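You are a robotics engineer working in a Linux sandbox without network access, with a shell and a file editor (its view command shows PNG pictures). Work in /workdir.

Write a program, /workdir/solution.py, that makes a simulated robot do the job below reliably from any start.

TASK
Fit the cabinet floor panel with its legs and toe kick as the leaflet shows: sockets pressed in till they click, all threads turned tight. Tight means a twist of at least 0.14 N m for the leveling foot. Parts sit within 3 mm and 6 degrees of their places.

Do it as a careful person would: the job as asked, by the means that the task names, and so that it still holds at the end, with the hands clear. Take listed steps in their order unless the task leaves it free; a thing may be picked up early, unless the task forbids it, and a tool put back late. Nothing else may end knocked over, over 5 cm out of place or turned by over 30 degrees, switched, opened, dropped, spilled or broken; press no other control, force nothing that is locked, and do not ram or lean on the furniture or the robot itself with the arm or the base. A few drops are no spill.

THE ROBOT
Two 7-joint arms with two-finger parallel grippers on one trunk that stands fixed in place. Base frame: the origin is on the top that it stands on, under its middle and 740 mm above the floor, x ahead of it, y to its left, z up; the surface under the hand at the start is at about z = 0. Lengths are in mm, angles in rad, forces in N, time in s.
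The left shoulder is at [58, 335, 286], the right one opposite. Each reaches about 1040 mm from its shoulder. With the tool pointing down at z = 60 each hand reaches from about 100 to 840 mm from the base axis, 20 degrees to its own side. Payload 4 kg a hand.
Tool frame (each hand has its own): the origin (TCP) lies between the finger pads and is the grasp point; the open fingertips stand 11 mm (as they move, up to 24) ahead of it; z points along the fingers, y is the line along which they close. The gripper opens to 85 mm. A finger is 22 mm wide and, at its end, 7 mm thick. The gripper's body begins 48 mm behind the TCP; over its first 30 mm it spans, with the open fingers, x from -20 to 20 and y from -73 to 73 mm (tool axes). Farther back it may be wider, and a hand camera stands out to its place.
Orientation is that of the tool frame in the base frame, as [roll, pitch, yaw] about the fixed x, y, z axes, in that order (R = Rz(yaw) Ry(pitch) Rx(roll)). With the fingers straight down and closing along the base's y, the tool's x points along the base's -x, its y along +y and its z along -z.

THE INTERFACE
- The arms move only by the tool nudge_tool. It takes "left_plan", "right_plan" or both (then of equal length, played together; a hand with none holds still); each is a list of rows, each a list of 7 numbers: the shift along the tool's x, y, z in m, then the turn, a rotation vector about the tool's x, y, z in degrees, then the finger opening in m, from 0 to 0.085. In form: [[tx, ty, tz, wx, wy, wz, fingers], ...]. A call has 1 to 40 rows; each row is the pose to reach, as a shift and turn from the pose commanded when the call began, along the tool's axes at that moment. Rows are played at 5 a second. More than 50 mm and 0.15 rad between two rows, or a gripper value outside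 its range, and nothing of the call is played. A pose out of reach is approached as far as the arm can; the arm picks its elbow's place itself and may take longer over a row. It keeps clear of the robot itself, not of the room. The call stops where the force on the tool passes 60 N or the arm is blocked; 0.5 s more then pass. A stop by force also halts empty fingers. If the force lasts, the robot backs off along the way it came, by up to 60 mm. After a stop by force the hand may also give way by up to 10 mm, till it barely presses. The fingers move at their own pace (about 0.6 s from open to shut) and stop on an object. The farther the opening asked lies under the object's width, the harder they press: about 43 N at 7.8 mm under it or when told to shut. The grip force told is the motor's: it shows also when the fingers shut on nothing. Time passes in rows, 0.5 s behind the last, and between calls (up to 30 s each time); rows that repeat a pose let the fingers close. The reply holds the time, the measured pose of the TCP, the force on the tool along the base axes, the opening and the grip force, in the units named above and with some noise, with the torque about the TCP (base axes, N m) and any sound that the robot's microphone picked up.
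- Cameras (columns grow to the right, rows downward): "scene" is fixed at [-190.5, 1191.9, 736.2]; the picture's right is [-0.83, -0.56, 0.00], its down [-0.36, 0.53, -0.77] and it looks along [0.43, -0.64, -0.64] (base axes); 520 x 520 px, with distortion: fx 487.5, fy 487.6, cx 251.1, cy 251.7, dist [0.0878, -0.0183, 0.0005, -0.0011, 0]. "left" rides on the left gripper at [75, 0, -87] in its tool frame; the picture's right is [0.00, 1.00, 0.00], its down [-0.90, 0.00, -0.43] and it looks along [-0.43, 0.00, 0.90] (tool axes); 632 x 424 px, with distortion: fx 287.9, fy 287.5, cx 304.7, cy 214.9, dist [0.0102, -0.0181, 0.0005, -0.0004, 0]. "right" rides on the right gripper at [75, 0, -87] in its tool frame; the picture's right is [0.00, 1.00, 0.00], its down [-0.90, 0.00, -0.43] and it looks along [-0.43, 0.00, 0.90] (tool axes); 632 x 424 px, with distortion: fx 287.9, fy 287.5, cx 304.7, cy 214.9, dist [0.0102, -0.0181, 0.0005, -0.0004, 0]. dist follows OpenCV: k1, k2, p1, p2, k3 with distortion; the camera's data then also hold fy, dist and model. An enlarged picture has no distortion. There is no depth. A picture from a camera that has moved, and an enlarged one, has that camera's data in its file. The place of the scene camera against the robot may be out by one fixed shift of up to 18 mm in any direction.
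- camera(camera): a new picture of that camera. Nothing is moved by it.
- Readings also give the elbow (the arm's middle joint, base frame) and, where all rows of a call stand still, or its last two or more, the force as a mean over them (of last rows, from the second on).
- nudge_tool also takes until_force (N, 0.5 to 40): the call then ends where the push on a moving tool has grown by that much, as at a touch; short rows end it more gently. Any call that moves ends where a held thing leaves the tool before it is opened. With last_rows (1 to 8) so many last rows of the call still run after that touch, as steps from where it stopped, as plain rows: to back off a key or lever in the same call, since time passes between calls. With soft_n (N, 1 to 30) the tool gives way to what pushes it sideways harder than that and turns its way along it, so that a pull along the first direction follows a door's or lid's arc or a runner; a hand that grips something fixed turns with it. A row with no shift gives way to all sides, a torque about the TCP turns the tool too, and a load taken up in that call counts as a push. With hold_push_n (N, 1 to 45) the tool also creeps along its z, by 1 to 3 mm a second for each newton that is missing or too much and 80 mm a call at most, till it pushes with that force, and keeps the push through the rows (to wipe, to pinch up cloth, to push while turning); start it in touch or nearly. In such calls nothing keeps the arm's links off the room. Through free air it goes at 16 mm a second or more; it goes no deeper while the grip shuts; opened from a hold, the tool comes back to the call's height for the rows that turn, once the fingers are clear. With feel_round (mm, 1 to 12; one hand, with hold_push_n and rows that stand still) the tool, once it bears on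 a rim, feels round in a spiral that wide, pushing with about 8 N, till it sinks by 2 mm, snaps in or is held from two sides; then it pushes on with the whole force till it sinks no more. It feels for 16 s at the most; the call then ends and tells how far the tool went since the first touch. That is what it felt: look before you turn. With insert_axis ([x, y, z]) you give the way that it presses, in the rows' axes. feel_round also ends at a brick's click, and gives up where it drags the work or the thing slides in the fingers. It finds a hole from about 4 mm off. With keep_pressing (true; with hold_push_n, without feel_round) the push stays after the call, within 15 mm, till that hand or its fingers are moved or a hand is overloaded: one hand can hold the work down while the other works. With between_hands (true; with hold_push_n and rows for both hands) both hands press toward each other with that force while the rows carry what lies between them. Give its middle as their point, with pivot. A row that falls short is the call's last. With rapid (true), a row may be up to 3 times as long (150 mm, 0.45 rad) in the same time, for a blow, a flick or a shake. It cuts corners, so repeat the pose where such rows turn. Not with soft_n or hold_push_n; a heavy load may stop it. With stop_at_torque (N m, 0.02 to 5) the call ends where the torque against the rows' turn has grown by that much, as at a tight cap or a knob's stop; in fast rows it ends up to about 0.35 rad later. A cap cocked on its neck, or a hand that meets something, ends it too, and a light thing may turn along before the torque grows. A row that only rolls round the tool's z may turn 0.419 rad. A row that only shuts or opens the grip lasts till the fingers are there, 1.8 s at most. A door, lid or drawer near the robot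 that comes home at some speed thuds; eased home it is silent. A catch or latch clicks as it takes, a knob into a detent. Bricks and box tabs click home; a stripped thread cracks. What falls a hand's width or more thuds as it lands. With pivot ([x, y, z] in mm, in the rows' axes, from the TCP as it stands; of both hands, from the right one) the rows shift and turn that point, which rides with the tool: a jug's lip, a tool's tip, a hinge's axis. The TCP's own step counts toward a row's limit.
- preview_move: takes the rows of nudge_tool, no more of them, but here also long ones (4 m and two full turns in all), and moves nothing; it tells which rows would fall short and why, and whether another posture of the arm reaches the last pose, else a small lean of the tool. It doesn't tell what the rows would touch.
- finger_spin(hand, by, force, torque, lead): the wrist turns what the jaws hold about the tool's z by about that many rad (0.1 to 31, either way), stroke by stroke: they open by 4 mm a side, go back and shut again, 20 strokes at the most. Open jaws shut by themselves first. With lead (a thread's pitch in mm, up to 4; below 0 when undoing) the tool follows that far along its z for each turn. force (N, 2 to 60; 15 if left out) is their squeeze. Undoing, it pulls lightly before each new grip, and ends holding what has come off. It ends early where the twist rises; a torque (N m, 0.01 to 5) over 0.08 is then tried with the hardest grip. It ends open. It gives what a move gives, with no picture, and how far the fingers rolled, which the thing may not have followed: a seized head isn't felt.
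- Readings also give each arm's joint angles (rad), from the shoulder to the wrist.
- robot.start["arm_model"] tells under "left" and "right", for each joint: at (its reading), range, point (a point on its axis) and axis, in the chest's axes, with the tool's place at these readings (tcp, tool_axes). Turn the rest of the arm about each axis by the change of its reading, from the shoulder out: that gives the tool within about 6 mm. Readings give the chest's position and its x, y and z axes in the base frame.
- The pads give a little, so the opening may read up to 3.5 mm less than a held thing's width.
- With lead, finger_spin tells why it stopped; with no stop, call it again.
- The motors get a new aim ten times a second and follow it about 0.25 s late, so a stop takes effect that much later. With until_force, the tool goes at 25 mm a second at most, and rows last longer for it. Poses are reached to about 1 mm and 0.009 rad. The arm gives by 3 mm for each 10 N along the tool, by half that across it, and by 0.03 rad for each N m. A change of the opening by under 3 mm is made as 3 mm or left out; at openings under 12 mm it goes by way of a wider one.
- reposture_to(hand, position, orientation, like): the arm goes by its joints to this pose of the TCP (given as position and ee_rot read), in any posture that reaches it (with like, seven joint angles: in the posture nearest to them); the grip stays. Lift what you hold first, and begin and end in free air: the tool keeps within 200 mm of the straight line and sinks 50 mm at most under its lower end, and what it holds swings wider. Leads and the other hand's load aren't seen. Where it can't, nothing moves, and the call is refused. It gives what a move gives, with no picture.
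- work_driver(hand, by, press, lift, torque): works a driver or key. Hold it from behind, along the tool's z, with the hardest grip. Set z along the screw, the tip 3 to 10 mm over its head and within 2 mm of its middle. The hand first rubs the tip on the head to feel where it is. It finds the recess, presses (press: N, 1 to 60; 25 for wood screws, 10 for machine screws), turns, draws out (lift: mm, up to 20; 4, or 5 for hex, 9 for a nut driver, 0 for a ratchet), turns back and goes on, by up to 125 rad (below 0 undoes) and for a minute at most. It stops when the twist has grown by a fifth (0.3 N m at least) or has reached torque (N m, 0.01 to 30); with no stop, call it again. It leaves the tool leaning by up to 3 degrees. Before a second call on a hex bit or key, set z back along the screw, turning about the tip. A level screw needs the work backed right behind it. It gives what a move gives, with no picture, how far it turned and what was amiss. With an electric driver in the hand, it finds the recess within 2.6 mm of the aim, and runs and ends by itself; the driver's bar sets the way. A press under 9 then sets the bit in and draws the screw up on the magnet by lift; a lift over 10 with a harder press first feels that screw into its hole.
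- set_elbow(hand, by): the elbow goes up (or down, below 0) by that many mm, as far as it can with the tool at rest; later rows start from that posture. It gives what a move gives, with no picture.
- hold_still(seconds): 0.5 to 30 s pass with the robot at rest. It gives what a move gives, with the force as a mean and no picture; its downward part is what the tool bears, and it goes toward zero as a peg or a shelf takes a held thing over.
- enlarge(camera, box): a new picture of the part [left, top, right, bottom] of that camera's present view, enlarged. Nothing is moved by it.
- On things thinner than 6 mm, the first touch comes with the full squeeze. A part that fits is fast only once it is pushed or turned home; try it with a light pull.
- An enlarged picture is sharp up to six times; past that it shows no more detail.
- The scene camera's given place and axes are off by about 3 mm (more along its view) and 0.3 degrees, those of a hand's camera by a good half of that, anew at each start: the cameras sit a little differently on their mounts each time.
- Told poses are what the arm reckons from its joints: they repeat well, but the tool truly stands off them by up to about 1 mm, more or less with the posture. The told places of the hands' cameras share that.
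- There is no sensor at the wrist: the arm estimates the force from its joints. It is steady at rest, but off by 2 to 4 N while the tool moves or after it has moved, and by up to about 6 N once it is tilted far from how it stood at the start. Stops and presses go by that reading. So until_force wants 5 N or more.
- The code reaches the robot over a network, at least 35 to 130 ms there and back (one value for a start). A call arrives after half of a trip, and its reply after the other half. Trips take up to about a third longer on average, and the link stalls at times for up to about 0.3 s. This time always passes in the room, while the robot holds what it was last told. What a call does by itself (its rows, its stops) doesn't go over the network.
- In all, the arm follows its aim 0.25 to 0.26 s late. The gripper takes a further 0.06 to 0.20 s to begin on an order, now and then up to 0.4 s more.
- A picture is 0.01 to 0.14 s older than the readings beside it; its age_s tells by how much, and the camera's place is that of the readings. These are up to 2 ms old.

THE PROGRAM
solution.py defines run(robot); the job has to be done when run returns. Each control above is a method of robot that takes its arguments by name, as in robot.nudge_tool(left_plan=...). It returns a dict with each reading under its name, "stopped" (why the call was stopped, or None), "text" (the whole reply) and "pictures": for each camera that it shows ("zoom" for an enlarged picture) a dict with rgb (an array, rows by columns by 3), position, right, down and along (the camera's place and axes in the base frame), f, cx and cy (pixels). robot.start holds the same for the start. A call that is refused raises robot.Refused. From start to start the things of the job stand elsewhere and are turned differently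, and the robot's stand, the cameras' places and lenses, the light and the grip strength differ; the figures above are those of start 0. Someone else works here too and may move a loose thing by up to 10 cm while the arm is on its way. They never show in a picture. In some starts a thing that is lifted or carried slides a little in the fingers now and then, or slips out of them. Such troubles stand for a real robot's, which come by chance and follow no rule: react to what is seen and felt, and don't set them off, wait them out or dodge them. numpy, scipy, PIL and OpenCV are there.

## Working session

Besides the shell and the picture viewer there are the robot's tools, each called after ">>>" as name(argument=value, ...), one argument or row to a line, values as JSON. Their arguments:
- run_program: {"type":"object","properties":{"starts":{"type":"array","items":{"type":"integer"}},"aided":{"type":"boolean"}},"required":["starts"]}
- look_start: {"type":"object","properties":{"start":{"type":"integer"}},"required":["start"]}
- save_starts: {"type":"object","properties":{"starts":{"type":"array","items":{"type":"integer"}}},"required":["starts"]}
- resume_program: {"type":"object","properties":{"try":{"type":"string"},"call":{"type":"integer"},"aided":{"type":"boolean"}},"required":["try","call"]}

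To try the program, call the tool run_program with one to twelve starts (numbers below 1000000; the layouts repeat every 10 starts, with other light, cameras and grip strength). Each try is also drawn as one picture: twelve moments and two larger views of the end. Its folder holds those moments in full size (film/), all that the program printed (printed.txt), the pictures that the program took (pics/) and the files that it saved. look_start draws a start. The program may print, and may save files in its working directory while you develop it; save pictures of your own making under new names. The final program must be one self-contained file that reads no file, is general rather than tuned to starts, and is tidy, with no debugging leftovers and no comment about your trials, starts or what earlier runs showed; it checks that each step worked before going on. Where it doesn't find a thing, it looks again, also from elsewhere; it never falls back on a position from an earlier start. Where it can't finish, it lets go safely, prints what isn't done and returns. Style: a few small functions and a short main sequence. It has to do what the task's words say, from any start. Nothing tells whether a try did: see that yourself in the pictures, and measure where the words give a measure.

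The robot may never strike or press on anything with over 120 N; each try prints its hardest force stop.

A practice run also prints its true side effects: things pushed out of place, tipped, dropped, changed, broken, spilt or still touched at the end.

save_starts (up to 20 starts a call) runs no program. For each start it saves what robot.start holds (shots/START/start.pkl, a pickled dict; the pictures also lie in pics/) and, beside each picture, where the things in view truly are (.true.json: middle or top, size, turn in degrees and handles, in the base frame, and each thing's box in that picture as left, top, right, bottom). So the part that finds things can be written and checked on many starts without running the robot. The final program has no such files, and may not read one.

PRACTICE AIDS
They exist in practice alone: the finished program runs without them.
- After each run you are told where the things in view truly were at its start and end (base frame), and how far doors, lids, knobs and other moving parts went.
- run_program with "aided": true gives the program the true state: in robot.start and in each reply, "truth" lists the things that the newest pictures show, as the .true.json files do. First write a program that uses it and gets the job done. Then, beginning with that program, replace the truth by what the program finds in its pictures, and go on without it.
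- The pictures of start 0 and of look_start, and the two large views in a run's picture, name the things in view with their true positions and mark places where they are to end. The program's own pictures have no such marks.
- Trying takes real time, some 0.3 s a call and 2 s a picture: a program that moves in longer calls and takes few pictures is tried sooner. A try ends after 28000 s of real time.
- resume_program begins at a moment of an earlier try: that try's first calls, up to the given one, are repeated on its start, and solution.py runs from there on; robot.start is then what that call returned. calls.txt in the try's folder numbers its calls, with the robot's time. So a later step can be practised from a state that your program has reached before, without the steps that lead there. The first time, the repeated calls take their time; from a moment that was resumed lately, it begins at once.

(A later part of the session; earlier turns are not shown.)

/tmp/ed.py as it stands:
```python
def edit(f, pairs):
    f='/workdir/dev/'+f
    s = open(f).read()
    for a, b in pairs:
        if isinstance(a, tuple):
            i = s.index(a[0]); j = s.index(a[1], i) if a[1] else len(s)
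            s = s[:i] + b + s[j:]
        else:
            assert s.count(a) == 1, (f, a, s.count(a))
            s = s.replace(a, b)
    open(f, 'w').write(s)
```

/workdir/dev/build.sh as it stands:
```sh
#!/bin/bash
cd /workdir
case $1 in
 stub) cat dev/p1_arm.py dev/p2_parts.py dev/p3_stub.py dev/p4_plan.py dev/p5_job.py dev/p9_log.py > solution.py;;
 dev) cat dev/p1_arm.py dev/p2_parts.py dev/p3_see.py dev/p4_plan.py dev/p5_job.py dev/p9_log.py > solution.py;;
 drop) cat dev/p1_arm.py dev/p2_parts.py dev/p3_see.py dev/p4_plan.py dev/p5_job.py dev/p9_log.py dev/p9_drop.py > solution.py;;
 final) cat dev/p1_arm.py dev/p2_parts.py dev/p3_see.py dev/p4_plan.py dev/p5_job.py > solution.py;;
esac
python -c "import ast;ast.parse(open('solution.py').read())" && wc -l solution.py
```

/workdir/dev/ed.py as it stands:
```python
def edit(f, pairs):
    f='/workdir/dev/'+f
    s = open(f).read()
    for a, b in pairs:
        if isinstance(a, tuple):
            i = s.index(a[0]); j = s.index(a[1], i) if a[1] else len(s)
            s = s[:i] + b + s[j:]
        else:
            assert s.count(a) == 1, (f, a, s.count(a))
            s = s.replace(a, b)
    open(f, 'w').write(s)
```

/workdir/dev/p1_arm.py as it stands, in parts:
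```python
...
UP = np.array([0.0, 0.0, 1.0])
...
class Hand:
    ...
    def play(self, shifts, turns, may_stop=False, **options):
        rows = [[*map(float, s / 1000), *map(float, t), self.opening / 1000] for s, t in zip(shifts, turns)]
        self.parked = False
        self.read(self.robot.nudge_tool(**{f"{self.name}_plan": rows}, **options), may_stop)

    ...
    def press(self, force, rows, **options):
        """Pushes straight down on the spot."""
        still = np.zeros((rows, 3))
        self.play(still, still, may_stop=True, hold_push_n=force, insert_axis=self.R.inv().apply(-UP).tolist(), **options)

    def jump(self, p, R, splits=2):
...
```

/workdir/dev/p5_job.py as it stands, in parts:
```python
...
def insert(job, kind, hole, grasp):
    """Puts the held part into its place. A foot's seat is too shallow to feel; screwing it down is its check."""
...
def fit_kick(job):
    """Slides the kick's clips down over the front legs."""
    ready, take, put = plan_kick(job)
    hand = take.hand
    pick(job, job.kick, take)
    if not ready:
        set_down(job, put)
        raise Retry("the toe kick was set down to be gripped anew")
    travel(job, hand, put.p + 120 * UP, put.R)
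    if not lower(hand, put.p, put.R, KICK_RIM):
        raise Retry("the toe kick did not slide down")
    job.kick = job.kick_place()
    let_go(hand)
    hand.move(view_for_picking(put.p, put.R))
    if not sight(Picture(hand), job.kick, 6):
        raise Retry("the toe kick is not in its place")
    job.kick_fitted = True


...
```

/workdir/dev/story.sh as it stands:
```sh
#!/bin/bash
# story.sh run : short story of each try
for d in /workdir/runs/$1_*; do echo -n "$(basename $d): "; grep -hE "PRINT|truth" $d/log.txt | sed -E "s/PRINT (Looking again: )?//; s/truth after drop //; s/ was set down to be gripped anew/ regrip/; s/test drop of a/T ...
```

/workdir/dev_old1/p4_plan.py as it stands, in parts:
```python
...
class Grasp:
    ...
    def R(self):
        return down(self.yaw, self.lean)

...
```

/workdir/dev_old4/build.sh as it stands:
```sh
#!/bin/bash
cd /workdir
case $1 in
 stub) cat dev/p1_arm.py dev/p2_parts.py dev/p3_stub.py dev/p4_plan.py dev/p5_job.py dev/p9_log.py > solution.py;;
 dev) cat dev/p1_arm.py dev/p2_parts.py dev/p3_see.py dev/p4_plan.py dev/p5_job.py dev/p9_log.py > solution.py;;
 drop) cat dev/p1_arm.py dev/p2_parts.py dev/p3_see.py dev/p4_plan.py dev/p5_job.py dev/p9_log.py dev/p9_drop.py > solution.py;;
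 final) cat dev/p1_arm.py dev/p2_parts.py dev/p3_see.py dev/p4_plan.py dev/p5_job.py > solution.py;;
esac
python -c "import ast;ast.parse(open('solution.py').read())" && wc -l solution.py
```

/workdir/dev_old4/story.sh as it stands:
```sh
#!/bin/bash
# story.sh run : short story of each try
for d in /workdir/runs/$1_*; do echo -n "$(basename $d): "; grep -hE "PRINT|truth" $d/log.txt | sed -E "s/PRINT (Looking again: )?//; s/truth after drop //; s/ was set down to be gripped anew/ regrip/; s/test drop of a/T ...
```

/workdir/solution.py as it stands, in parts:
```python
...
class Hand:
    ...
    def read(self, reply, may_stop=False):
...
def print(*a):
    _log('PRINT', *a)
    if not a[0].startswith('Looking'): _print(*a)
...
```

>>> run_program(
  starts=[40,41,42,35,39,47,36,33],
  aided=true,
)

```text
start 40: the program ran to its end; ended at 517 s after 275 calls; force stops 0; side effects: none; picture: runs/030_start40/film.png
truly, at the start (base frame, mm): cabinet floor panel middle [256.0, 536.0, 10.0], turned -88.0 degrees; cabinet leg middle [394.0, 165.0, 47.0], turned -41.0 degrees; cabinet leg middle [424.0, 575.0, 47.0], turned 86.0 degrees; cabinet leg middle [340.0, 286.0, 47.0], turned -98.0 degrees; cabinet leg middle [254.0, 306.0, 47.0], turned 91.0 degrees; toe kick middle [300.0, 749.0, 52.0], turned 0.0 degrees; leg socket middle [40.0, 790.0, 21.0], turned -139.0 degrees; leveling foot middle [52.0, 605.0, 16.0], turned 13.0 degrees; leg socket middle [229.0, 904.0, 21.0], turned 117.0 degrees; leveling foot middle [426.0, 247.0, 16.0], turned -131.0 degrees; leg socket middle [328.0, 919.0, 21.0], turned -34.0 degrees; leveling foot middle [218.0, 210.0, 16.0], turned 117.0 degrees; leg socket middle [543.0, 790.0, 21.0], turned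 -108.0 degrees; leveling foot middle [531.0, 202.0, 16.0], turned -32.0 degrees; leaflet middle [554.0, 520.0, 133.0], turned -90.0 degrees; wall tile middle [405.0, 67.0, 5.0], turned -89.0 degrees
truly, at the end (base frame, mm): cabinet floor panel middle [256.0, 536.0, 10.0], turned -88.0 degrees; cabinet leg middle [329.0, 642.0, 72.0], turned 34.0 degrees; cabinet leg middle [335.0, 433.0, 72.0], turned -64.0 degrees; cabinet leg middle [187.0, 638.0, 72.0], turned -25.0 degrees; cabinet leg middle [193.0, 428.0, 72.0], turned 136.0 degrees; toe kick middle [177.0, 533.0, 65.0], turned -88.0 degrees; leg socket middle [187.0, 639.0, 29.0], turned -168.0 degrees; leveling foot middle [52.0, 605.0, 16.0], turned 13.0 degrees; leg socket middle [329.0, 643.0, 29.0], turned 102.0 degrees; leveling foot middle [426.0, 247.0, 16.0], turned -131.0 degrees; leg socket middle [335.0, 433.0, 29.0], turned -80.0 degrees; leveling foot middle [218.0, 210.0, 16.0], turned 117.0 degrees; leg socket middle [193.0, 429.0, 29.0], turned 148.0 degrees; leveling foot middle [531.0, 202.0, 16.0], turned -32.0 degrees
Not done: 4 x foot to fit, 4 x foot to tighten.

start 41: the program ran to its end; ended at 538 s after 278 calls; force stops 0; side effects: none; picture: runs/030_start41/film.png
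truly, at the start (base frame, mm): cabinet floor panel middle [342.0, 93.0, 10.0], turned -92.0 degrees; cabinet leg middle [125.0, 48.0, 47.0], turned -108.0 degrees; cabinet leg middle [382.0, -270.0, 47.0], turned -125.0 degrees; cabinet leg middle [210.0, -259.0, 47.0], turned 54.0 degrees; cabinet leg middle [564.0, -250.0, 47.0], turned 47.0 degrees; toe kick middle [350.0, 299.0, 52.0], turned 0.0 degrees; leg socket middle [569.0, 337.0, 21.0], turned -106.0 degrees; leveling foot middle [126.0, -186.0, 16.0], turned -57.0 degrees; leg socket middle [170.0, 432.0, 21.0], turned -172.0 degrees; leveling foot middle [113.0, -50.0, 16.0], turned 137.0 degrees; leg socket middle [456.0, 446.0, 21.0], turned -55.0 degrees; leveling foot middle [444.0, -147.0, 16.0], turned -63.0 degrees; leg socket middle [283.0, 470.0, 21.0], turned 112.0 degrees; leveling foot middle [301.0, -180.0, 16.0], turned -136.0 degrees; leaflet middle [593.0, 48.0, 133.0], turned -89.0 degrees; bumper tin middle [425.0, 585.0, 10.0], turned -90.0 degrees
truly, at the end (base frame, mm): cabinet floor panel middle [342.0, 92.0, 10.0], turned -92.0 degrees; cabinet leg middle [272.0, -10.0, 72.0], turned -108.0 degrees; cabinet leg middle [414.0, -16.0, 72.0], turned -98.0 degrees; cabinet leg middle [422.0, 194.0, 72.0], turned 112.0 degrees; cabinet leg middle [280.0, 200.0, 72.0], turned 171.0 degrees; toe kick middle [263.0, 95.0, 65.0], turned -92.0 degrees; leg socket middle [414.0, -15.0, 29.0], turned 149.0 degrees; leveling foot middle [126.0, -186.0, 16.0], turned -57.0 degrees; leg socket middle [280.0, 200.0, 29.0], turned 83.0 degrees; leveling foot middle [113.0, -50.0, 16.0], turned 137.0 degrees; leg socket middle [272.0, -10.0, 29.0], turned -115.0 degrees; leveling foot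 middle [444.0, -147.0, 16.0], turned -63.0 degrees; leg socket middle [422.0, 195.0, 29.0], turned 6.0 degrees; leveling foot middle [301.0, -180.0, 16.0], turned -136.0 degrees; teal box middle [140.0, 800.0, 2.0], turned -90.0 degrees; teal box right side middle [140.0, 679.0, 2.0], turned to 0.0 degrees (shut 90.0, open 0.0)
truly, parts that move: teal box right side turns from 90 (shut) to 0 (open) degrees: 0 at the start, 0 to 0 on the way, 0 at the end; teal box back wall turns from 90 (shut) to 0 (open) degrees: -0 at the start, -0 to -0 on the way, -0 at the end; teal box right back ear turns from 90 (shut) to 0 (open) degrees: 0 at the start, 0 to 0 on the way, 0 at the end; teal box lid turns from 90 (shut) to 0 (open) degrees: 0 at the start, 0 to 0 on the way, 0 at the end; teal box front wall turns from 90 (shut) to 0 (open) degrees: -0 at the start, -0 to -0 on the way, -0 at the end; teal box right front ear turns from 90 (shut) to 0 (open) degrees: -0 at the start, -0 to -0 on the way, -0 at the end; teal box left lid wing turns from 90 (shut) to 0 (open) degrees: 0 at the start, 0 to 0 on the way, 0 at the end; teal box left back ear turns from 90 (shut) to 0 (open) degrees: 0 at the start, 0 to 0 on the way, 0 at the end
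Not done: 4 x foot to fit, 4 x foot to tighten.

start 42: the program ran to its end; ended at 710 s after 342 calls; force stops 0; side effects: none; picture: runs/030_start42/film.png
truly, at the start (base frame, mm): cabinet floor panel middle [317.0, -6.0, 10.0], turned -91.0 degrees; cabinet leg middle [339.0, -395.0, 47.0], turned 149.0 degrees; cabinet leg middle [148.0, -111.0, 47.0], turned -30.0 degrees; cabinet leg middle [471.0, 27.0, 47.0], turned 9.0 degrees; cabinet leg middle [211.0, -223.0, 47.0], turned 140.0 degrees; toe kick middle [350.0, 199.0, 52.0], turned 0.0 degrees; leg socket middle [176.0, 344.0, 21.0], turned 140.0 degrees; leveling foot middle [191.0, -335.0, 16.0], turned -164.0 degrees; leg socket middle [381.0, 296.0, 21.0], turned -25.0 degrees; leveling foot middle [324.0, -263.0, 16.0], turned -81.0 degrees; leg socket middle [481.0, 290.0, 21.0], turned -155.0 degrees; leveling foot middle [457.0, -276.0, 16.0], turned -111.0 degrees; leg socket middle [420.0, 385.0, 21.0], turned -105.0 degrees; leveling foot middle [418.0, -376.0, 16.0], turned -161.0 degrees; leaflet middle [604.0, -30.0, 133.0], turned -90.0 degrees; bumper tin middle [425.0, 485.0, 10.0], turned -90.0 degrees
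truly, at the end (base frame, mm): cabinet floor panel middle [317.0, -6.0, 10.0], turned -91.0 degrees; cabinet leg middle [391.0, -112.0, 72.0], turned -165.0 degrees; cabinet leg middle [253.0, 100.0, 72.0], turned 0.0 degrees; cabinet leg middle [249.0, -110.0, 72.0], turned -6.0 degrees; cabinet leg middle [395.0, 97.0, 72.0], turned -175.0 degrees; toe kick middle [237.0, -6.0, 65.0], turned -91.0 degrees; leg socket middle [391.0, -113.0, 29.0], turned -175.0 degrees; leveling foot middle [191.0, -335.0, 16.0], turned -164.0 degrees; leg socket middle [395.0, 97.0, 29.0], turned -101.0 degrees; leveling foot middle [324.0, -263.0, 16.0], turned -81.0 degrees; leg socket middle [249.0, -110.0, 29.0], turned 100.0 degrees; leveling foot middle [457.0, -276.0, 16.0], turned -111.0 degrees; leg socket middle [253.0, 100.0, 29.0], turned 165.0 degrees; leveling foot middle [418.0, -376.0, 16.0], turned -161.0 degrees; teal box back wall middle [252.0, 700.0, 2.0], turned to -0.0 degrees (shut 90.0, open 0.0); wall tile middle [215.0, -617.0, 5.0], turned -88.0 degrees
truly, parts that move: teal box back wall turns from 90 (shut) to 0 (open) degrees: -0 at the start, -0 to -0 on the way, -0 at the end; teal box front wall turns from 90 (shut) to 0 (open) degrees: -0 at the start, -0 to -0 on the way, -0 at the end; teal box right lid wing turns from 90 (shut) to 0 (open) degrees: 0 at the start, 0 to 0 on the way, 0 at the end; teal box lid turns from 90 (shut) to 0 (open) degrees: 0 at the start, 0 to 0 on the way, 0 at the end; teal box left lid wing turns from 90 (shut) to 0 (open) degrees: 0 at the start, 0 to 0 on the way, 0 at the end; teal box left back ear turns from 90 (shut) to 0 (open) degrees: 0 at the start, 0 to 0 on the way, 0 at the end; teal box right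 side turns from 90 (shut) to 0 (open) degrees: 0 at the start, 0 to 0 on the way, 0 at the end; teal box right back ear turns from 90 (shut) to 0 (open) degrees: 0 at the start, 0 to 0 on the way, 0 at the end
Not done: 4 x foot to fit, 4 x foot to tighten.

start 35: the program ran to its end; ended at 618 s after 309 calls; force stops 0; side effects: none; picture: runs/030_start35/film.png
truly, at the start (base frame, mm): cabinet floor panel middle [339.0, -61.0, 10.0], turned -90.0 degrees; cabinet leg middle [337.0, -308.0, 47.0], turned -17.0 degrees; cabinet leg middle [261.0, -305.0, 47.0], turned -103.0 degrees; cabinet leg middle [202.0, -374.0, 47.0], turned 72.0 degrees; cabinet leg middle [434.0, -253.0, 47.0], turned 136.0 degrees; toe kick middle [350.0, 199.0, 52.0], turned 0.0 degrees; leg socket middle [177.0, 322.0, 21.0], turned 149.0 degrees; leveling foot middle [155.0, -151.0, 16.0], turned 107.0 degrees; leg socket middle [145.0, -18.0, 21.0], turned 25.0 degrees; leveling foot middle [367.0, -376.0, 16.0], turned 105.0 degrees; leg socket middle [334.0, 338.0, 21.0], turned 150.0 degrees; leveling foot middle [65.0, -160.0, 16.0], turned -153.0 degrees; leg socket middle [542.0, 308.0, 21.0], turned 165.0 degrees; leveling foot middle [530.0, -335.0, 16.0], turned -56.0 degrees; leaflet middle [604.0, -30.0, 133.0], turned -90.0 degrees; wall tile middle [455.0, -483.0, 5.0], turned -89.0 degrees
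truly, at the end (base frame, mm): cabinet floor panel middle [338.0, -63.0, 10.0], turned -90.0 degrees; cabinet leg middle [414.0, 43.0, 72.0], turned 44.0 degrees; cabinet leg middle [414.0, -167.0, 72.0], turned -72.0 degrees; cabinet leg middle [272.0, -167.0, 72.0], turned 118.0 degrees; cabinet leg middle [273.0, 43.0, 72.0], turned -179.0 degrees; toe kick middle [259.0, -62.0, 65.0], turned -90.0 degrees; leg socket middle [414.0, -168.0, 29.0], turned -152.0 degrees; leveling foot middle [155.0, -151.0, 16.0], turned 107.0 degrees; leg socket middle [272.0, -167.0, 29.0], turned 25.0 degrees; leveling foot middle [367.0, -376.0, 16.0], turned 105.0 degrees; leg socket middle [272.0, 43.0, 29.0], turned 90.0 degrees; leveling foot middle [65.0, -160.0, 16.0], turned -153.0 degrees; leg socket middle [414.0, 42.0, 29.0], turned 164.0 degrees; leveling foot middle [530.0, -335.0, 16.0], turned -56.0 degrees; wall tile middle [215.0, -617.0, 5.0], turned -88.0 degrees; teal box right side middle [140.0, 579.0, 2.0], turned to 0.0 degrees (shut 90.0, open 0.0)
truly, parts that move: teal box right side turns from 90 (shut) to 0 (open) degrees: 0 at the start, 0 to 0 on the way, 0 at the end; teal box front wall turns from 90 (shut) to 0 (open) degrees: -0 at the start, -0 to -0 on the way, -0 at the end; teal box right lid wing turns from 90 (shut) to 0 (open) degrees: 0 at the start, 0 to 0 on the way, 0 at the end; teal box lid turns from 90 (shut) to 0 (open) degrees: 0 at the start, 0 to 0 on the way, 0 at the end; teal box left lid wing turns from 90 (shut) to 0 (open) degrees: 0 at the start, 0 to 0 on the way, 0 at the end; teal box back wall turns from 90 (shut) to 0 (open) degrees: -0 at the start, -0 to -0 on the way, -0 at the end; teal box right front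 ear turns from 90 (shut) to 0 (open) degrees: -0 at the start, -0 to -0 on the way, -0 at the end; teal box left back ear turns from 90 (shut) to 0 (open) degrees: 0 at the start, 0 to 0 on the way, 0 at the end
Not done: 4 x foot to fit, 4 x foot to tighten.

start 39: the program ran to its end; ended at 615 s after 304 calls; force stops 0; side effects: none; picture: runs/030_start39/film.png
truly, at the start (base frame, mm): cabinet floor panel middle [364.0, -23.0, 10.0], turned -93.0 degrees; cabinet leg middle [130.0, -223.0, 47.0], turned -62.0 degrees; cabinet leg middle [399.0, -274.0, 47.0], turned 82.0 degrees; cabinet leg middle [93.0, -83.0, 47.0], turned 90.0 degrees; cabinet leg middle [450.0, -226.0, 47.0], turned -3.0 degrees; toe kick middle [350.0, 199.0, 52.0], turned 0.0 degrees; leg socket middle [152.0, 357.0, 21.0], turned -82.0 degrees; leveling foot middle [218.0, -229.0, 16.0], turned 10.0 degrees; leg socket middle [143.0, 237.0, 21.0], turned 95.0 degrees; leveling foot middle [331.0, -268.0, 16.0], turned -141.0 degrees; leg socket middle [418.0, 303.0, 21.0], turned 41.0 degrees; leveling foot middle [273.0, -374.0, 16.0], turned 92.0 degrees; leg socket middle [601.0, 270.0, 21.0], turned 64.0 degrees; leveling foot middle [617.0, -311.0, 16.0], turned 111.0 degrees; leaflet middle [604.0, -30.0, 133.0], turned -90.0 degrees; bumper tin middle [425.0, 485.0, 10.0], turned -90.0 degrees
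truly, at the end (base frame, mm): cabinet floor panel middle [368.0, -20.0, 10.0], turned -94.0 degrees; cabinet leg middle [451.0, 79.0, 72.0], turned -108.0 degrees; cabinet leg middle [309.0, 89.0, 72.0], turned 126.0 degrees; cabinet leg middle [294.0, -120.0, 72.0], turned 148.0 degrees; cabinet leg middle [436.0, -130.0, 72.0], turned -4.0 degrees; toe kick middle [289.0, -14.0, 65.0], turned -94.0 degrees; leg socket middle [309.0, 89.0, 29.0], turned -113.0 degrees; leveling foot middle [218.0, -229.0, 16.0], turned 10.0 degrees; leg socket middle [436.0, -131.0, 29.0], turned 168.0 degrees; leveling foot middle [331.0, -268.0, 16.0], turned -141.0 degrees; leg socket middle [451.0, 79.0, 29.0], turned 10.0 degrees; leveling foot middle [273.0, -374.0, 16.0], turned 92.0 degrees; leg socket middle [294.0, -120.0, 29.0], turned -42.0 degrees; leveling foot middle [617.0, -311.0, 16.0], turned 111.0 degrees; teal box middle [140.0, 700.0, 2.0], turned -90.0 degrees; teal box left side middle [140.0, 821.0, 2.0], turned to 0.0 degrees (shut 90.0, open 0.0)
truly, parts that move: teal box left side turns from 90 (shut) to 0 (open) degrees: 0 at the start, 0 to 0 on the way, 0 at the end; teal box right lid wing turns from 90 (shut) to 0 (open) degrees: 0 at the start, 0 to 0 on the way, 0 at the end; teal box left lid wing turns from 90 (shut) to 0 (open) degrees: 0 at the start, 0 to 0 on the way, 0 at the end; teal box lid turns from 90 (shut) to 0 (open) degrees: 0 at the start, 0 to 0 on the way, 0 at the end; teal box left back ear turns from 90 (shut) to 0 (open) degrees: 0 at the start, 0 to 0 on the way, 0 at the end; teal box back wall turns from 90 (shut) to 0 (open) degrees: -0 at the start, -0 to -0 on the way, -0 at the end
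Not done: 4 x foot to fit, 4 x foot to tighten.

start 47: the program ran to its end; ended at 890 s after 415 calls; force stops 0; side effects: none; picture: runs/030_start47/film.png
truly, at the start (base frame, mm): cabinet floor panel middle [320.0, 167.0, 10.0], turned -89.0 degrees; cabinet leg middle [104.0, -35.0, 47.0], turned 143.0 degrees; cabinet leg middle [189.0, -29.0, 47.0], turned 3.0 degrees; cabinet leg middle [152.0, 98.0, 47.0], turned 8.0 degrees; cabinet leg middle [469.0, -136.0, 47.0], turned 96.0 degrees; toe kick middle [350.0, 399.0, 52.0], turned 0.0 degrees; leg socket middle [252.0, 492.0, 21.0], turned 24.0 degrees; leveling foot middle [37.0, -109.0, 16.0], turned 52.0 degrees; leg socket middle [102.0, 514.0, 21.0], turned 50.0 degrees; leveling foot middle [229.0, -97.0, 16.0], turned 61.0 degrees; leg socket middle [316.0, 580.0, 21.0], turned 175.0 degrees; leveling foot middle [400.0, -82.0, 16.0], turned 66.0 degrees; leg socket middle [580.0, 446.0, 21.0], turned 9.0 degrees; leveling foot middle [566.0, -118.0, 16.0], turned -63.0 degrees; leaflet middle [604.0, 170.0, 133.0], turned -90.0 degrees; wax carton middle [357.0, 685.0, 9.0], turned -88.0 degrees
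truly, at the end (base frame, mm): cabinet floor panel middle [319.0, 166.0, 10.0], turned -89.0 degrees; cabinet leg middle [252.0, 269.0, 72.0], turned 153.0 degrees; cabinet leg middle [397.0, 62.0, 72.0], turned 3.0 degrees; cabinet leg middle [394.0, 272.0, 72.0], turned -42.0 degrees; cabinet leg middle [255.0, 60.0, 72.0], turned 117.0 degrees; toe kick middle [239.0, 164.0, 65.0], turned -89.0 degrees; leg socket middle [397.0, 62.0, 29.0], turned -84.0 degrees; leveling foot middle [37.0, -109.0, 16.0], turned 52.0 degrees; leg socket middle [251.0, 270.0, 29.0], turned -40.0 degrees; leveling foot middle [229.0, -97.0, 16.0], turned 61.0 degrees; leg socket middle [255.0, 60.0, 29.0], turned 71.0 degrees; leveling foot middle [400.0, -82.0, 16.0], turned 66.0 degrees; leg socket middle [393.0, 272.0, 29.0], turned -140.0 degrees; teal box right side middle [140.0, 779.0, 2.0], turned to 0.0 degrees (shut 90.0, open 0.0); hinge pack middle [215.0, 685.0, 11.0], turned -87.0 degrees; teal box right back ear middle [251.0, 779.0, 2.0], turned to 0.0 degrees (shut 90.0, open 0.0)
truly, parts that move: teal box right side turns from 90 (shut) to 0 (open) degrees: 0 at the start, 0 to 0 on the way, 0 at the end; teal box right lid wing turns from 90 (shut) to 0 (open) degrees: 0 at the start, 0 to 0 on the way, 0 at the end; teal box lid turns from 90 (shut) to 0 (open) degrees: 0 at the start, 0 to 0 on the way, 0 at the end; teal box right front ear turns from 90 (shut) to 0 (open) degrees: -0 at the start, -0 to -0 on the way, -0 at the end; teal box right back ear turns from 90 (shut) to 0 (open) degrees: 0 at the start, 0 to 0 on the way, 0 at the end; teal box back wall turns from 90 (shut) to 0 (open) degrees: -0 at the start, -0 to -0 on the way, -0 at the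 end
Not done: 4 x foot to fit, 4 x foot to tighten.

start 36: the program ran to its end; ended at 563 s after 279 calls; force stops 0; side effects: none; picture: runs/030_start36/film.png
truly, at the start (base frame, mm): cabinet floor panel middle [333.0, 199.0, 10.0], turned -91.0 degrees; cabinet leg middle [127.0, 192.0, 47.0], turned 7.0 degrees; cabinet leg middle [430.0, -32.0, 47.0], turned 51.0 degrees; cabinet leg middle [244.0, 2.0, 47.0], turned 29.0 degrees; cabinet leg middle [328.0, -39.0, 47.0], turned 95.0 degrees; toe kick middle [350.0, 399.0, 52.0], turned 0.0 degrees; leg socket middle [278.0, 516.0, 21.0], turned 178.0 degrees; leveling foot middle [103.0, -162.0, 16.0], turned -63.0 degrees; leg socket middle [401.0, 594.0, 21.0], turned 7.0 degrees; leveling foot middle [249.0, -139.0, 16.0], turned 161.0 degrees; leg socket middle [397.0, 479.0, 21.0], turned -180.0 degrees; leveling foot middle [108.0, 14.0, 16.0], turned -23.0 degrees; leg socket middle [504.0, 534.0, 21.0], turned -116.0 degrees; leveling foot middle [592.0, -103.0, 16.0], turned 28.0 degrees; wax carton middle [357.0, 685.0, 9.0], turned -88.0 degrees; bumper tin middle [425.0, 685.0, 10.0], turned -90.0 degrees
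truly, at the end (base frame, mm): cabinet floor panel middle [333.0, 199.0, 10.0], turned -91.0 degrees; cabinet leg middle [270.0, 305.0, 72.0], turned 22.0 degrees; cabinet leg middle [411.0, 302.0, 72.0], turned 67.0 degrees; cabinet leg middle [406.0, 92.0, 72.0], turned 58.0 degrees; cabinet leg middle [265.0, 95.0, 72.0], turned 110.0 degrees; toe kick middle [254.0, 201.0, 65.0], turned -91.0 degrees; leg socket middle [411.0, 302.0, 29.0], turned 41.0 degrees; leveling foot middle [103.0, -162.0, 16.0], turned -63.0 degrees; leg socket middle [406.0, 92.0, 29.0], turned -73.0 degrees; leveling foot middle [249.0, -139.0, 16.0], turned 161.0 degrees; leg socket middle [264.0, 96.0, 29.0], turned 30.0 degrees; leveling foot middle [108.0, 14.0, 16.0], turned -23.0 degrees; leg socket middle [269.0, 306.0, 29.0], turned -70.0 degrees; leveling foot middle [592.0, -103.0, 16.0], turned 28.0 degrees; teal box right side middle [140.0, 779.0, 2.0], turned to 0.0 degrees (shut 90.0, open 0.0); hinge pack middle [215.0, 685.0, 11.0], turned -87.0 degrees
truly, parts that move: teal box right side turns from 90 (shut) to 0 (open) degrees: 0 at the start, 0 to 0 on the way, 0 at the end; teal box right lid wing turns from 90 (shut) to 0 (open) degrees: 0 at the start, 0 to 0 on the way, 0 at the end; teal box lid turns from 90 (shut) to 0 (open) degrees: 0 at the start, 0 to 0 on the way, 0 at the end; teal box right front ear turns from 90 (shut) to 0 (open) degrees: -0 at the start, -0 to -0 on the way, -0 at the end
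Not done: 4 x foot to fit, 4 x foot to tighten.

start 33: the program ran to its end; ended at 444 s after 244 calls; force stops 0; side effects: none; picture: runs/030_start33/film.png
truly, at the start (base frame, mm): cabinet floor panel middle [364.0, -22.0, 10.0], turned -89.0 degrees; cabinet leg middle [453.0, -227.0, 47.0], turned 119.0 degrees; cabinet leg middle [371.0, -223.0, 47.0], turned -89.0 degrees; cabinet leg middle [541.0, -335.0, 47.0], turned -61.0 degrees; cabinet leg middle [202.0, -213.0, 47.0], turned -81.0 degrees; toe kick middle [350.0, 199.0, 52.0], turned 0.0 degrees; leg socket middle [280.0, 283.0, 21.0], turned 103.0 degrees; leveling foot middle [156.0, 10.0, 16.0], turned -127.0 degrees; leg socket middle [387.0, 312.0, 21.0], turned -177.0 degrees; leveling foot middle [268.0, -271.0, 16.0], turned -94.0 degrees; leg socket middle [168.0, 335.0, 21.0], turned -147.0 degrees; leveling foot middle [314.0, -348.0, 16.0], turned 84.0 degrees; leg socket middle [572.0, 312.0, 21.0], turned -94.0 degrees; leveling foot middle [390.0, -349.0, 16.0], turned -103.0 degrees; leaflet middle [604.0, -30.0, 133.0], turned -90.0 degrees; wall tile middle [455.0, -483.0, 5.0], turned -89.0 degrees
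truly, at the end (base frame, mm): cabinet floor panel middle [364.0, -18.0, 10.0], turned -88.0 degrees; cabinet leg middle [444.0, -121.0, 72.0], turned 104.0 degrees; cabinet leg middle [294.0, 84.0, 72.0], turned -42.0 degrees; cabinet leg middle [302.0, -127.0, 72.0], turned -31.0 degrees; cabinet leg middle [436.0, 89.0, 72.0], turned -33.0 degrees; toe kick middle [284.0, -22.0, 65.0], turned -88.0 degrees; leg socket middle [436.0, 90.0, 29.0], turned 15.0 degrees; leveling foot middle [156.0, 10.0, 16.0], turned -127.0 degrees; leg socket middle [294.0, 84.0, 29.0], turned 139.0 degrees; leveling foot middle [268.0, -271.0, 16.0], turned -94.0 degrees; leg socket middle [444.0, -120.0, 29.0], turned -72.0 degrees; leveling foot middle [314.0, -348.0, 16.0], turned 84.0 degrees; leg socket middle [302.0, -126.0, 29.0], turned -106.0 degrees; leveling foot middle [390.0, -349.0, 16.0], turned -103.0 degrees; teal box middle [140.0, 700.0, 2.0], turned -90.0 degrees; teal box left side middle [140.0, 821.0, 2.0], turned to 0.0 degrees (shut 90.0, open 0.0)
truly, parts that move: teal box left side turns from 90 (shut) to 0 (open) degrees: 0 at the start, 0 to 0 on the way, 0 at the end; teal box front wall turns from 90 (shut) to 0 (open) degrees: -0 at the start, -0 to -0 on the way, -0 at the end; teal box back wall turns from 90 (shut) to 0 (open) degrees: -0 at the start, -0 to -0 on the way, -0 at the end; teal box right lid wing turns from 90 (shut) to 0 (open) degrees: 0 at the start, 0 to 0 on the way, 0 at the end; teal box left lid wing turns from 90 (shut) to 0 (open) degrees: 0 at the start, 0 to 0 on the way, 0 at the end; teal box right side turns from 90 (shut) to 0 (open) degrees: 0 at the start, 0 to 0 on the way, 0 at the end; teal box left back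 ear turns from 90 (shut) to 0 (open) degrees: 0 at the start, 0 to 0 on the way, 0 at the end
Not done: 4 x foot to fit, 4 x foot to tighten.
```

```bash
cd /workdir; dev/story.sh 030 400 | grep -v '^$'; for d in runs/030_*; do grep "refine.*toe kick" $d/log.txt | tail -1; done
```

```text
030_start33: [352] [(kick, [355, 123, 50], 33)] [352] TD toe kick. [444] Not done: 4 x foot to fit, 4 x foot to tighten. 
030_start35: [353] [(kick, [329, 171, 34], 44)] [353] TD toe kick. [434] the toe kick regrip. [520] the toe kick regrip. [618] Not done: 4 x foot to fit, 4 x foot to tighten. 
030_start36: [109] socket moved?. [422] [(kick, [283, 246, 46], 35)] [422] TD toe kick. [563] Not done: 4 x foot to fit, 4 x foot to tighten. 
030_start39: [399] [(kick, [300, 75, 56], 21)] [399] TD toe kick. [480] the toe kick regrip. [615] Not done: 4 x foot to fit, 4 x foot to tighten. 
030_start40: [326] [(kick, [144, 636, 39], 40)] [326] TD toe kick. [419] the toe kick regrip. [517] Not done: 4 x foot to fit, 4 x foot to tighten. 
030_start41: [368] [] [368] TD toe kick. [447] the toe kick regrip. [538] Not done: 4 x foot to fit, 4 x foot to tighten. 
030_start42: [141] socket moved?. [429] [(kick, [236, 5, 49], 90)] [429] TD toe kick. [517] the toe kick regrip. [612] the toe kick regrip. [710] Not done: 4 x foot to fit, 4 x foot to tighten. 
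030_start47: [239] SLIP. [346] leg regrip. [449] leg regrip. [649] [(kick, [279, 179, 52], 91)] [649] TD toe kick. [736] the toe kick regrip. [806] SLIP. [890] Not done: 4 x foot to fit, 4 x foot to tighten. 
[435] refine d049 0.68 toe kick[259.2 -22.6  19. ] yaw 2.0 tilt 0.0 moved [-0.3  2.1]
[607] refine d069 0.67 toe kick[234.5 -64.4  19. ] yaw -0.1 tilt 0.0 moved [ 0.4 -1.8]
[554] refine d065 0.65 toe kick[229.9 201.5  19. ] yaw -1.3 tilt 0.0 moved [0.6 0.5]
[606] refine d071 0.64 toe kick[264.9 -11.   19. ] yaw -4.2 tilt 0.0 moved [0.1 1. ]
[512] refine d063 0.66 toe kick[152.2 530.   19. ] yaw 1.5 tilt 0.0 moved [-0.1 -1.4]
[528] refine d059 0.65 toe kick[238.2  97.   19. ] yaw -2.1 tilt 0.0 moved [0.  0.5]
[701] refine d081 0.64 toe kick[212.3   1.7  19. ] yaw -1.4 tilt 0.0 moved [-0.7  5.8]
[881] refine d105 0.67 toe kick[215.4 163.9  19. ] yaw 1.0 tilt 0.0 moved [-0.  -0.1]
```

```bash
cd /workdir; sed -i 's/if not sight(Picture(hand), job.kick, 6):/if not sight(Picture(hand), job.kick, 12):/' dev/p5_job.py; dev/build.sh final; python -m pyflakes solution.py 2>&1 | head; python - <<'E'
import ast,re,collections
src=open('/workdir/solution.py').read()
t=ast.parse(src)
names=set()
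for n in ast.walk(t):
    if isinstance(n,(ast.FunctionDef,ast.ClassDef)): names.add(n.name)
for n in t.body:
    if isinstance(n,ast.Assign):
        for x in n.targets:
            for y in ast.walk(x):
                if isinstance(y,ast.Name): names.add(y.id)
    if isinstance(n,(ast.Import,ast.ImportFrom)):
        for a in n.names: names.add(a.asname or a.name)
print([n for n in names if len(re.findall(r'\b'+n+r'\b',src))<2])
print(max(map(len,src.split('\n'))), [i+1 for i,l in enumerate(src.split('\n')) if len(l)>120])
E
dev/build.sh dev
```

```text
1192 solution.py
python3.13: No module named pyflakes
[]
122 [102]
1272 solution.py
```

```bash
cd /workdir; python - <<'E'
import sys; sys.path.insert(0,'/workdir/dev')
from ed import edit
edit('p1_arm.py',[("""        still = np.zeros((rows, 3))
        self.play(still, still, may_stop=True, hold_push_n=force, insert_axis=self.R.inv().apply(-UP).tolist(), **options)
""","""        still, downward = np.zeros((rows, 3)), self.R.inv().apply(-UP).tolist()
        self.play(still, still, may_stop=True, hold_push_n=force, insert_axis=downward, **options)
""")])
E
dev/build.sh dev
```

```text
1272 solution.py
```

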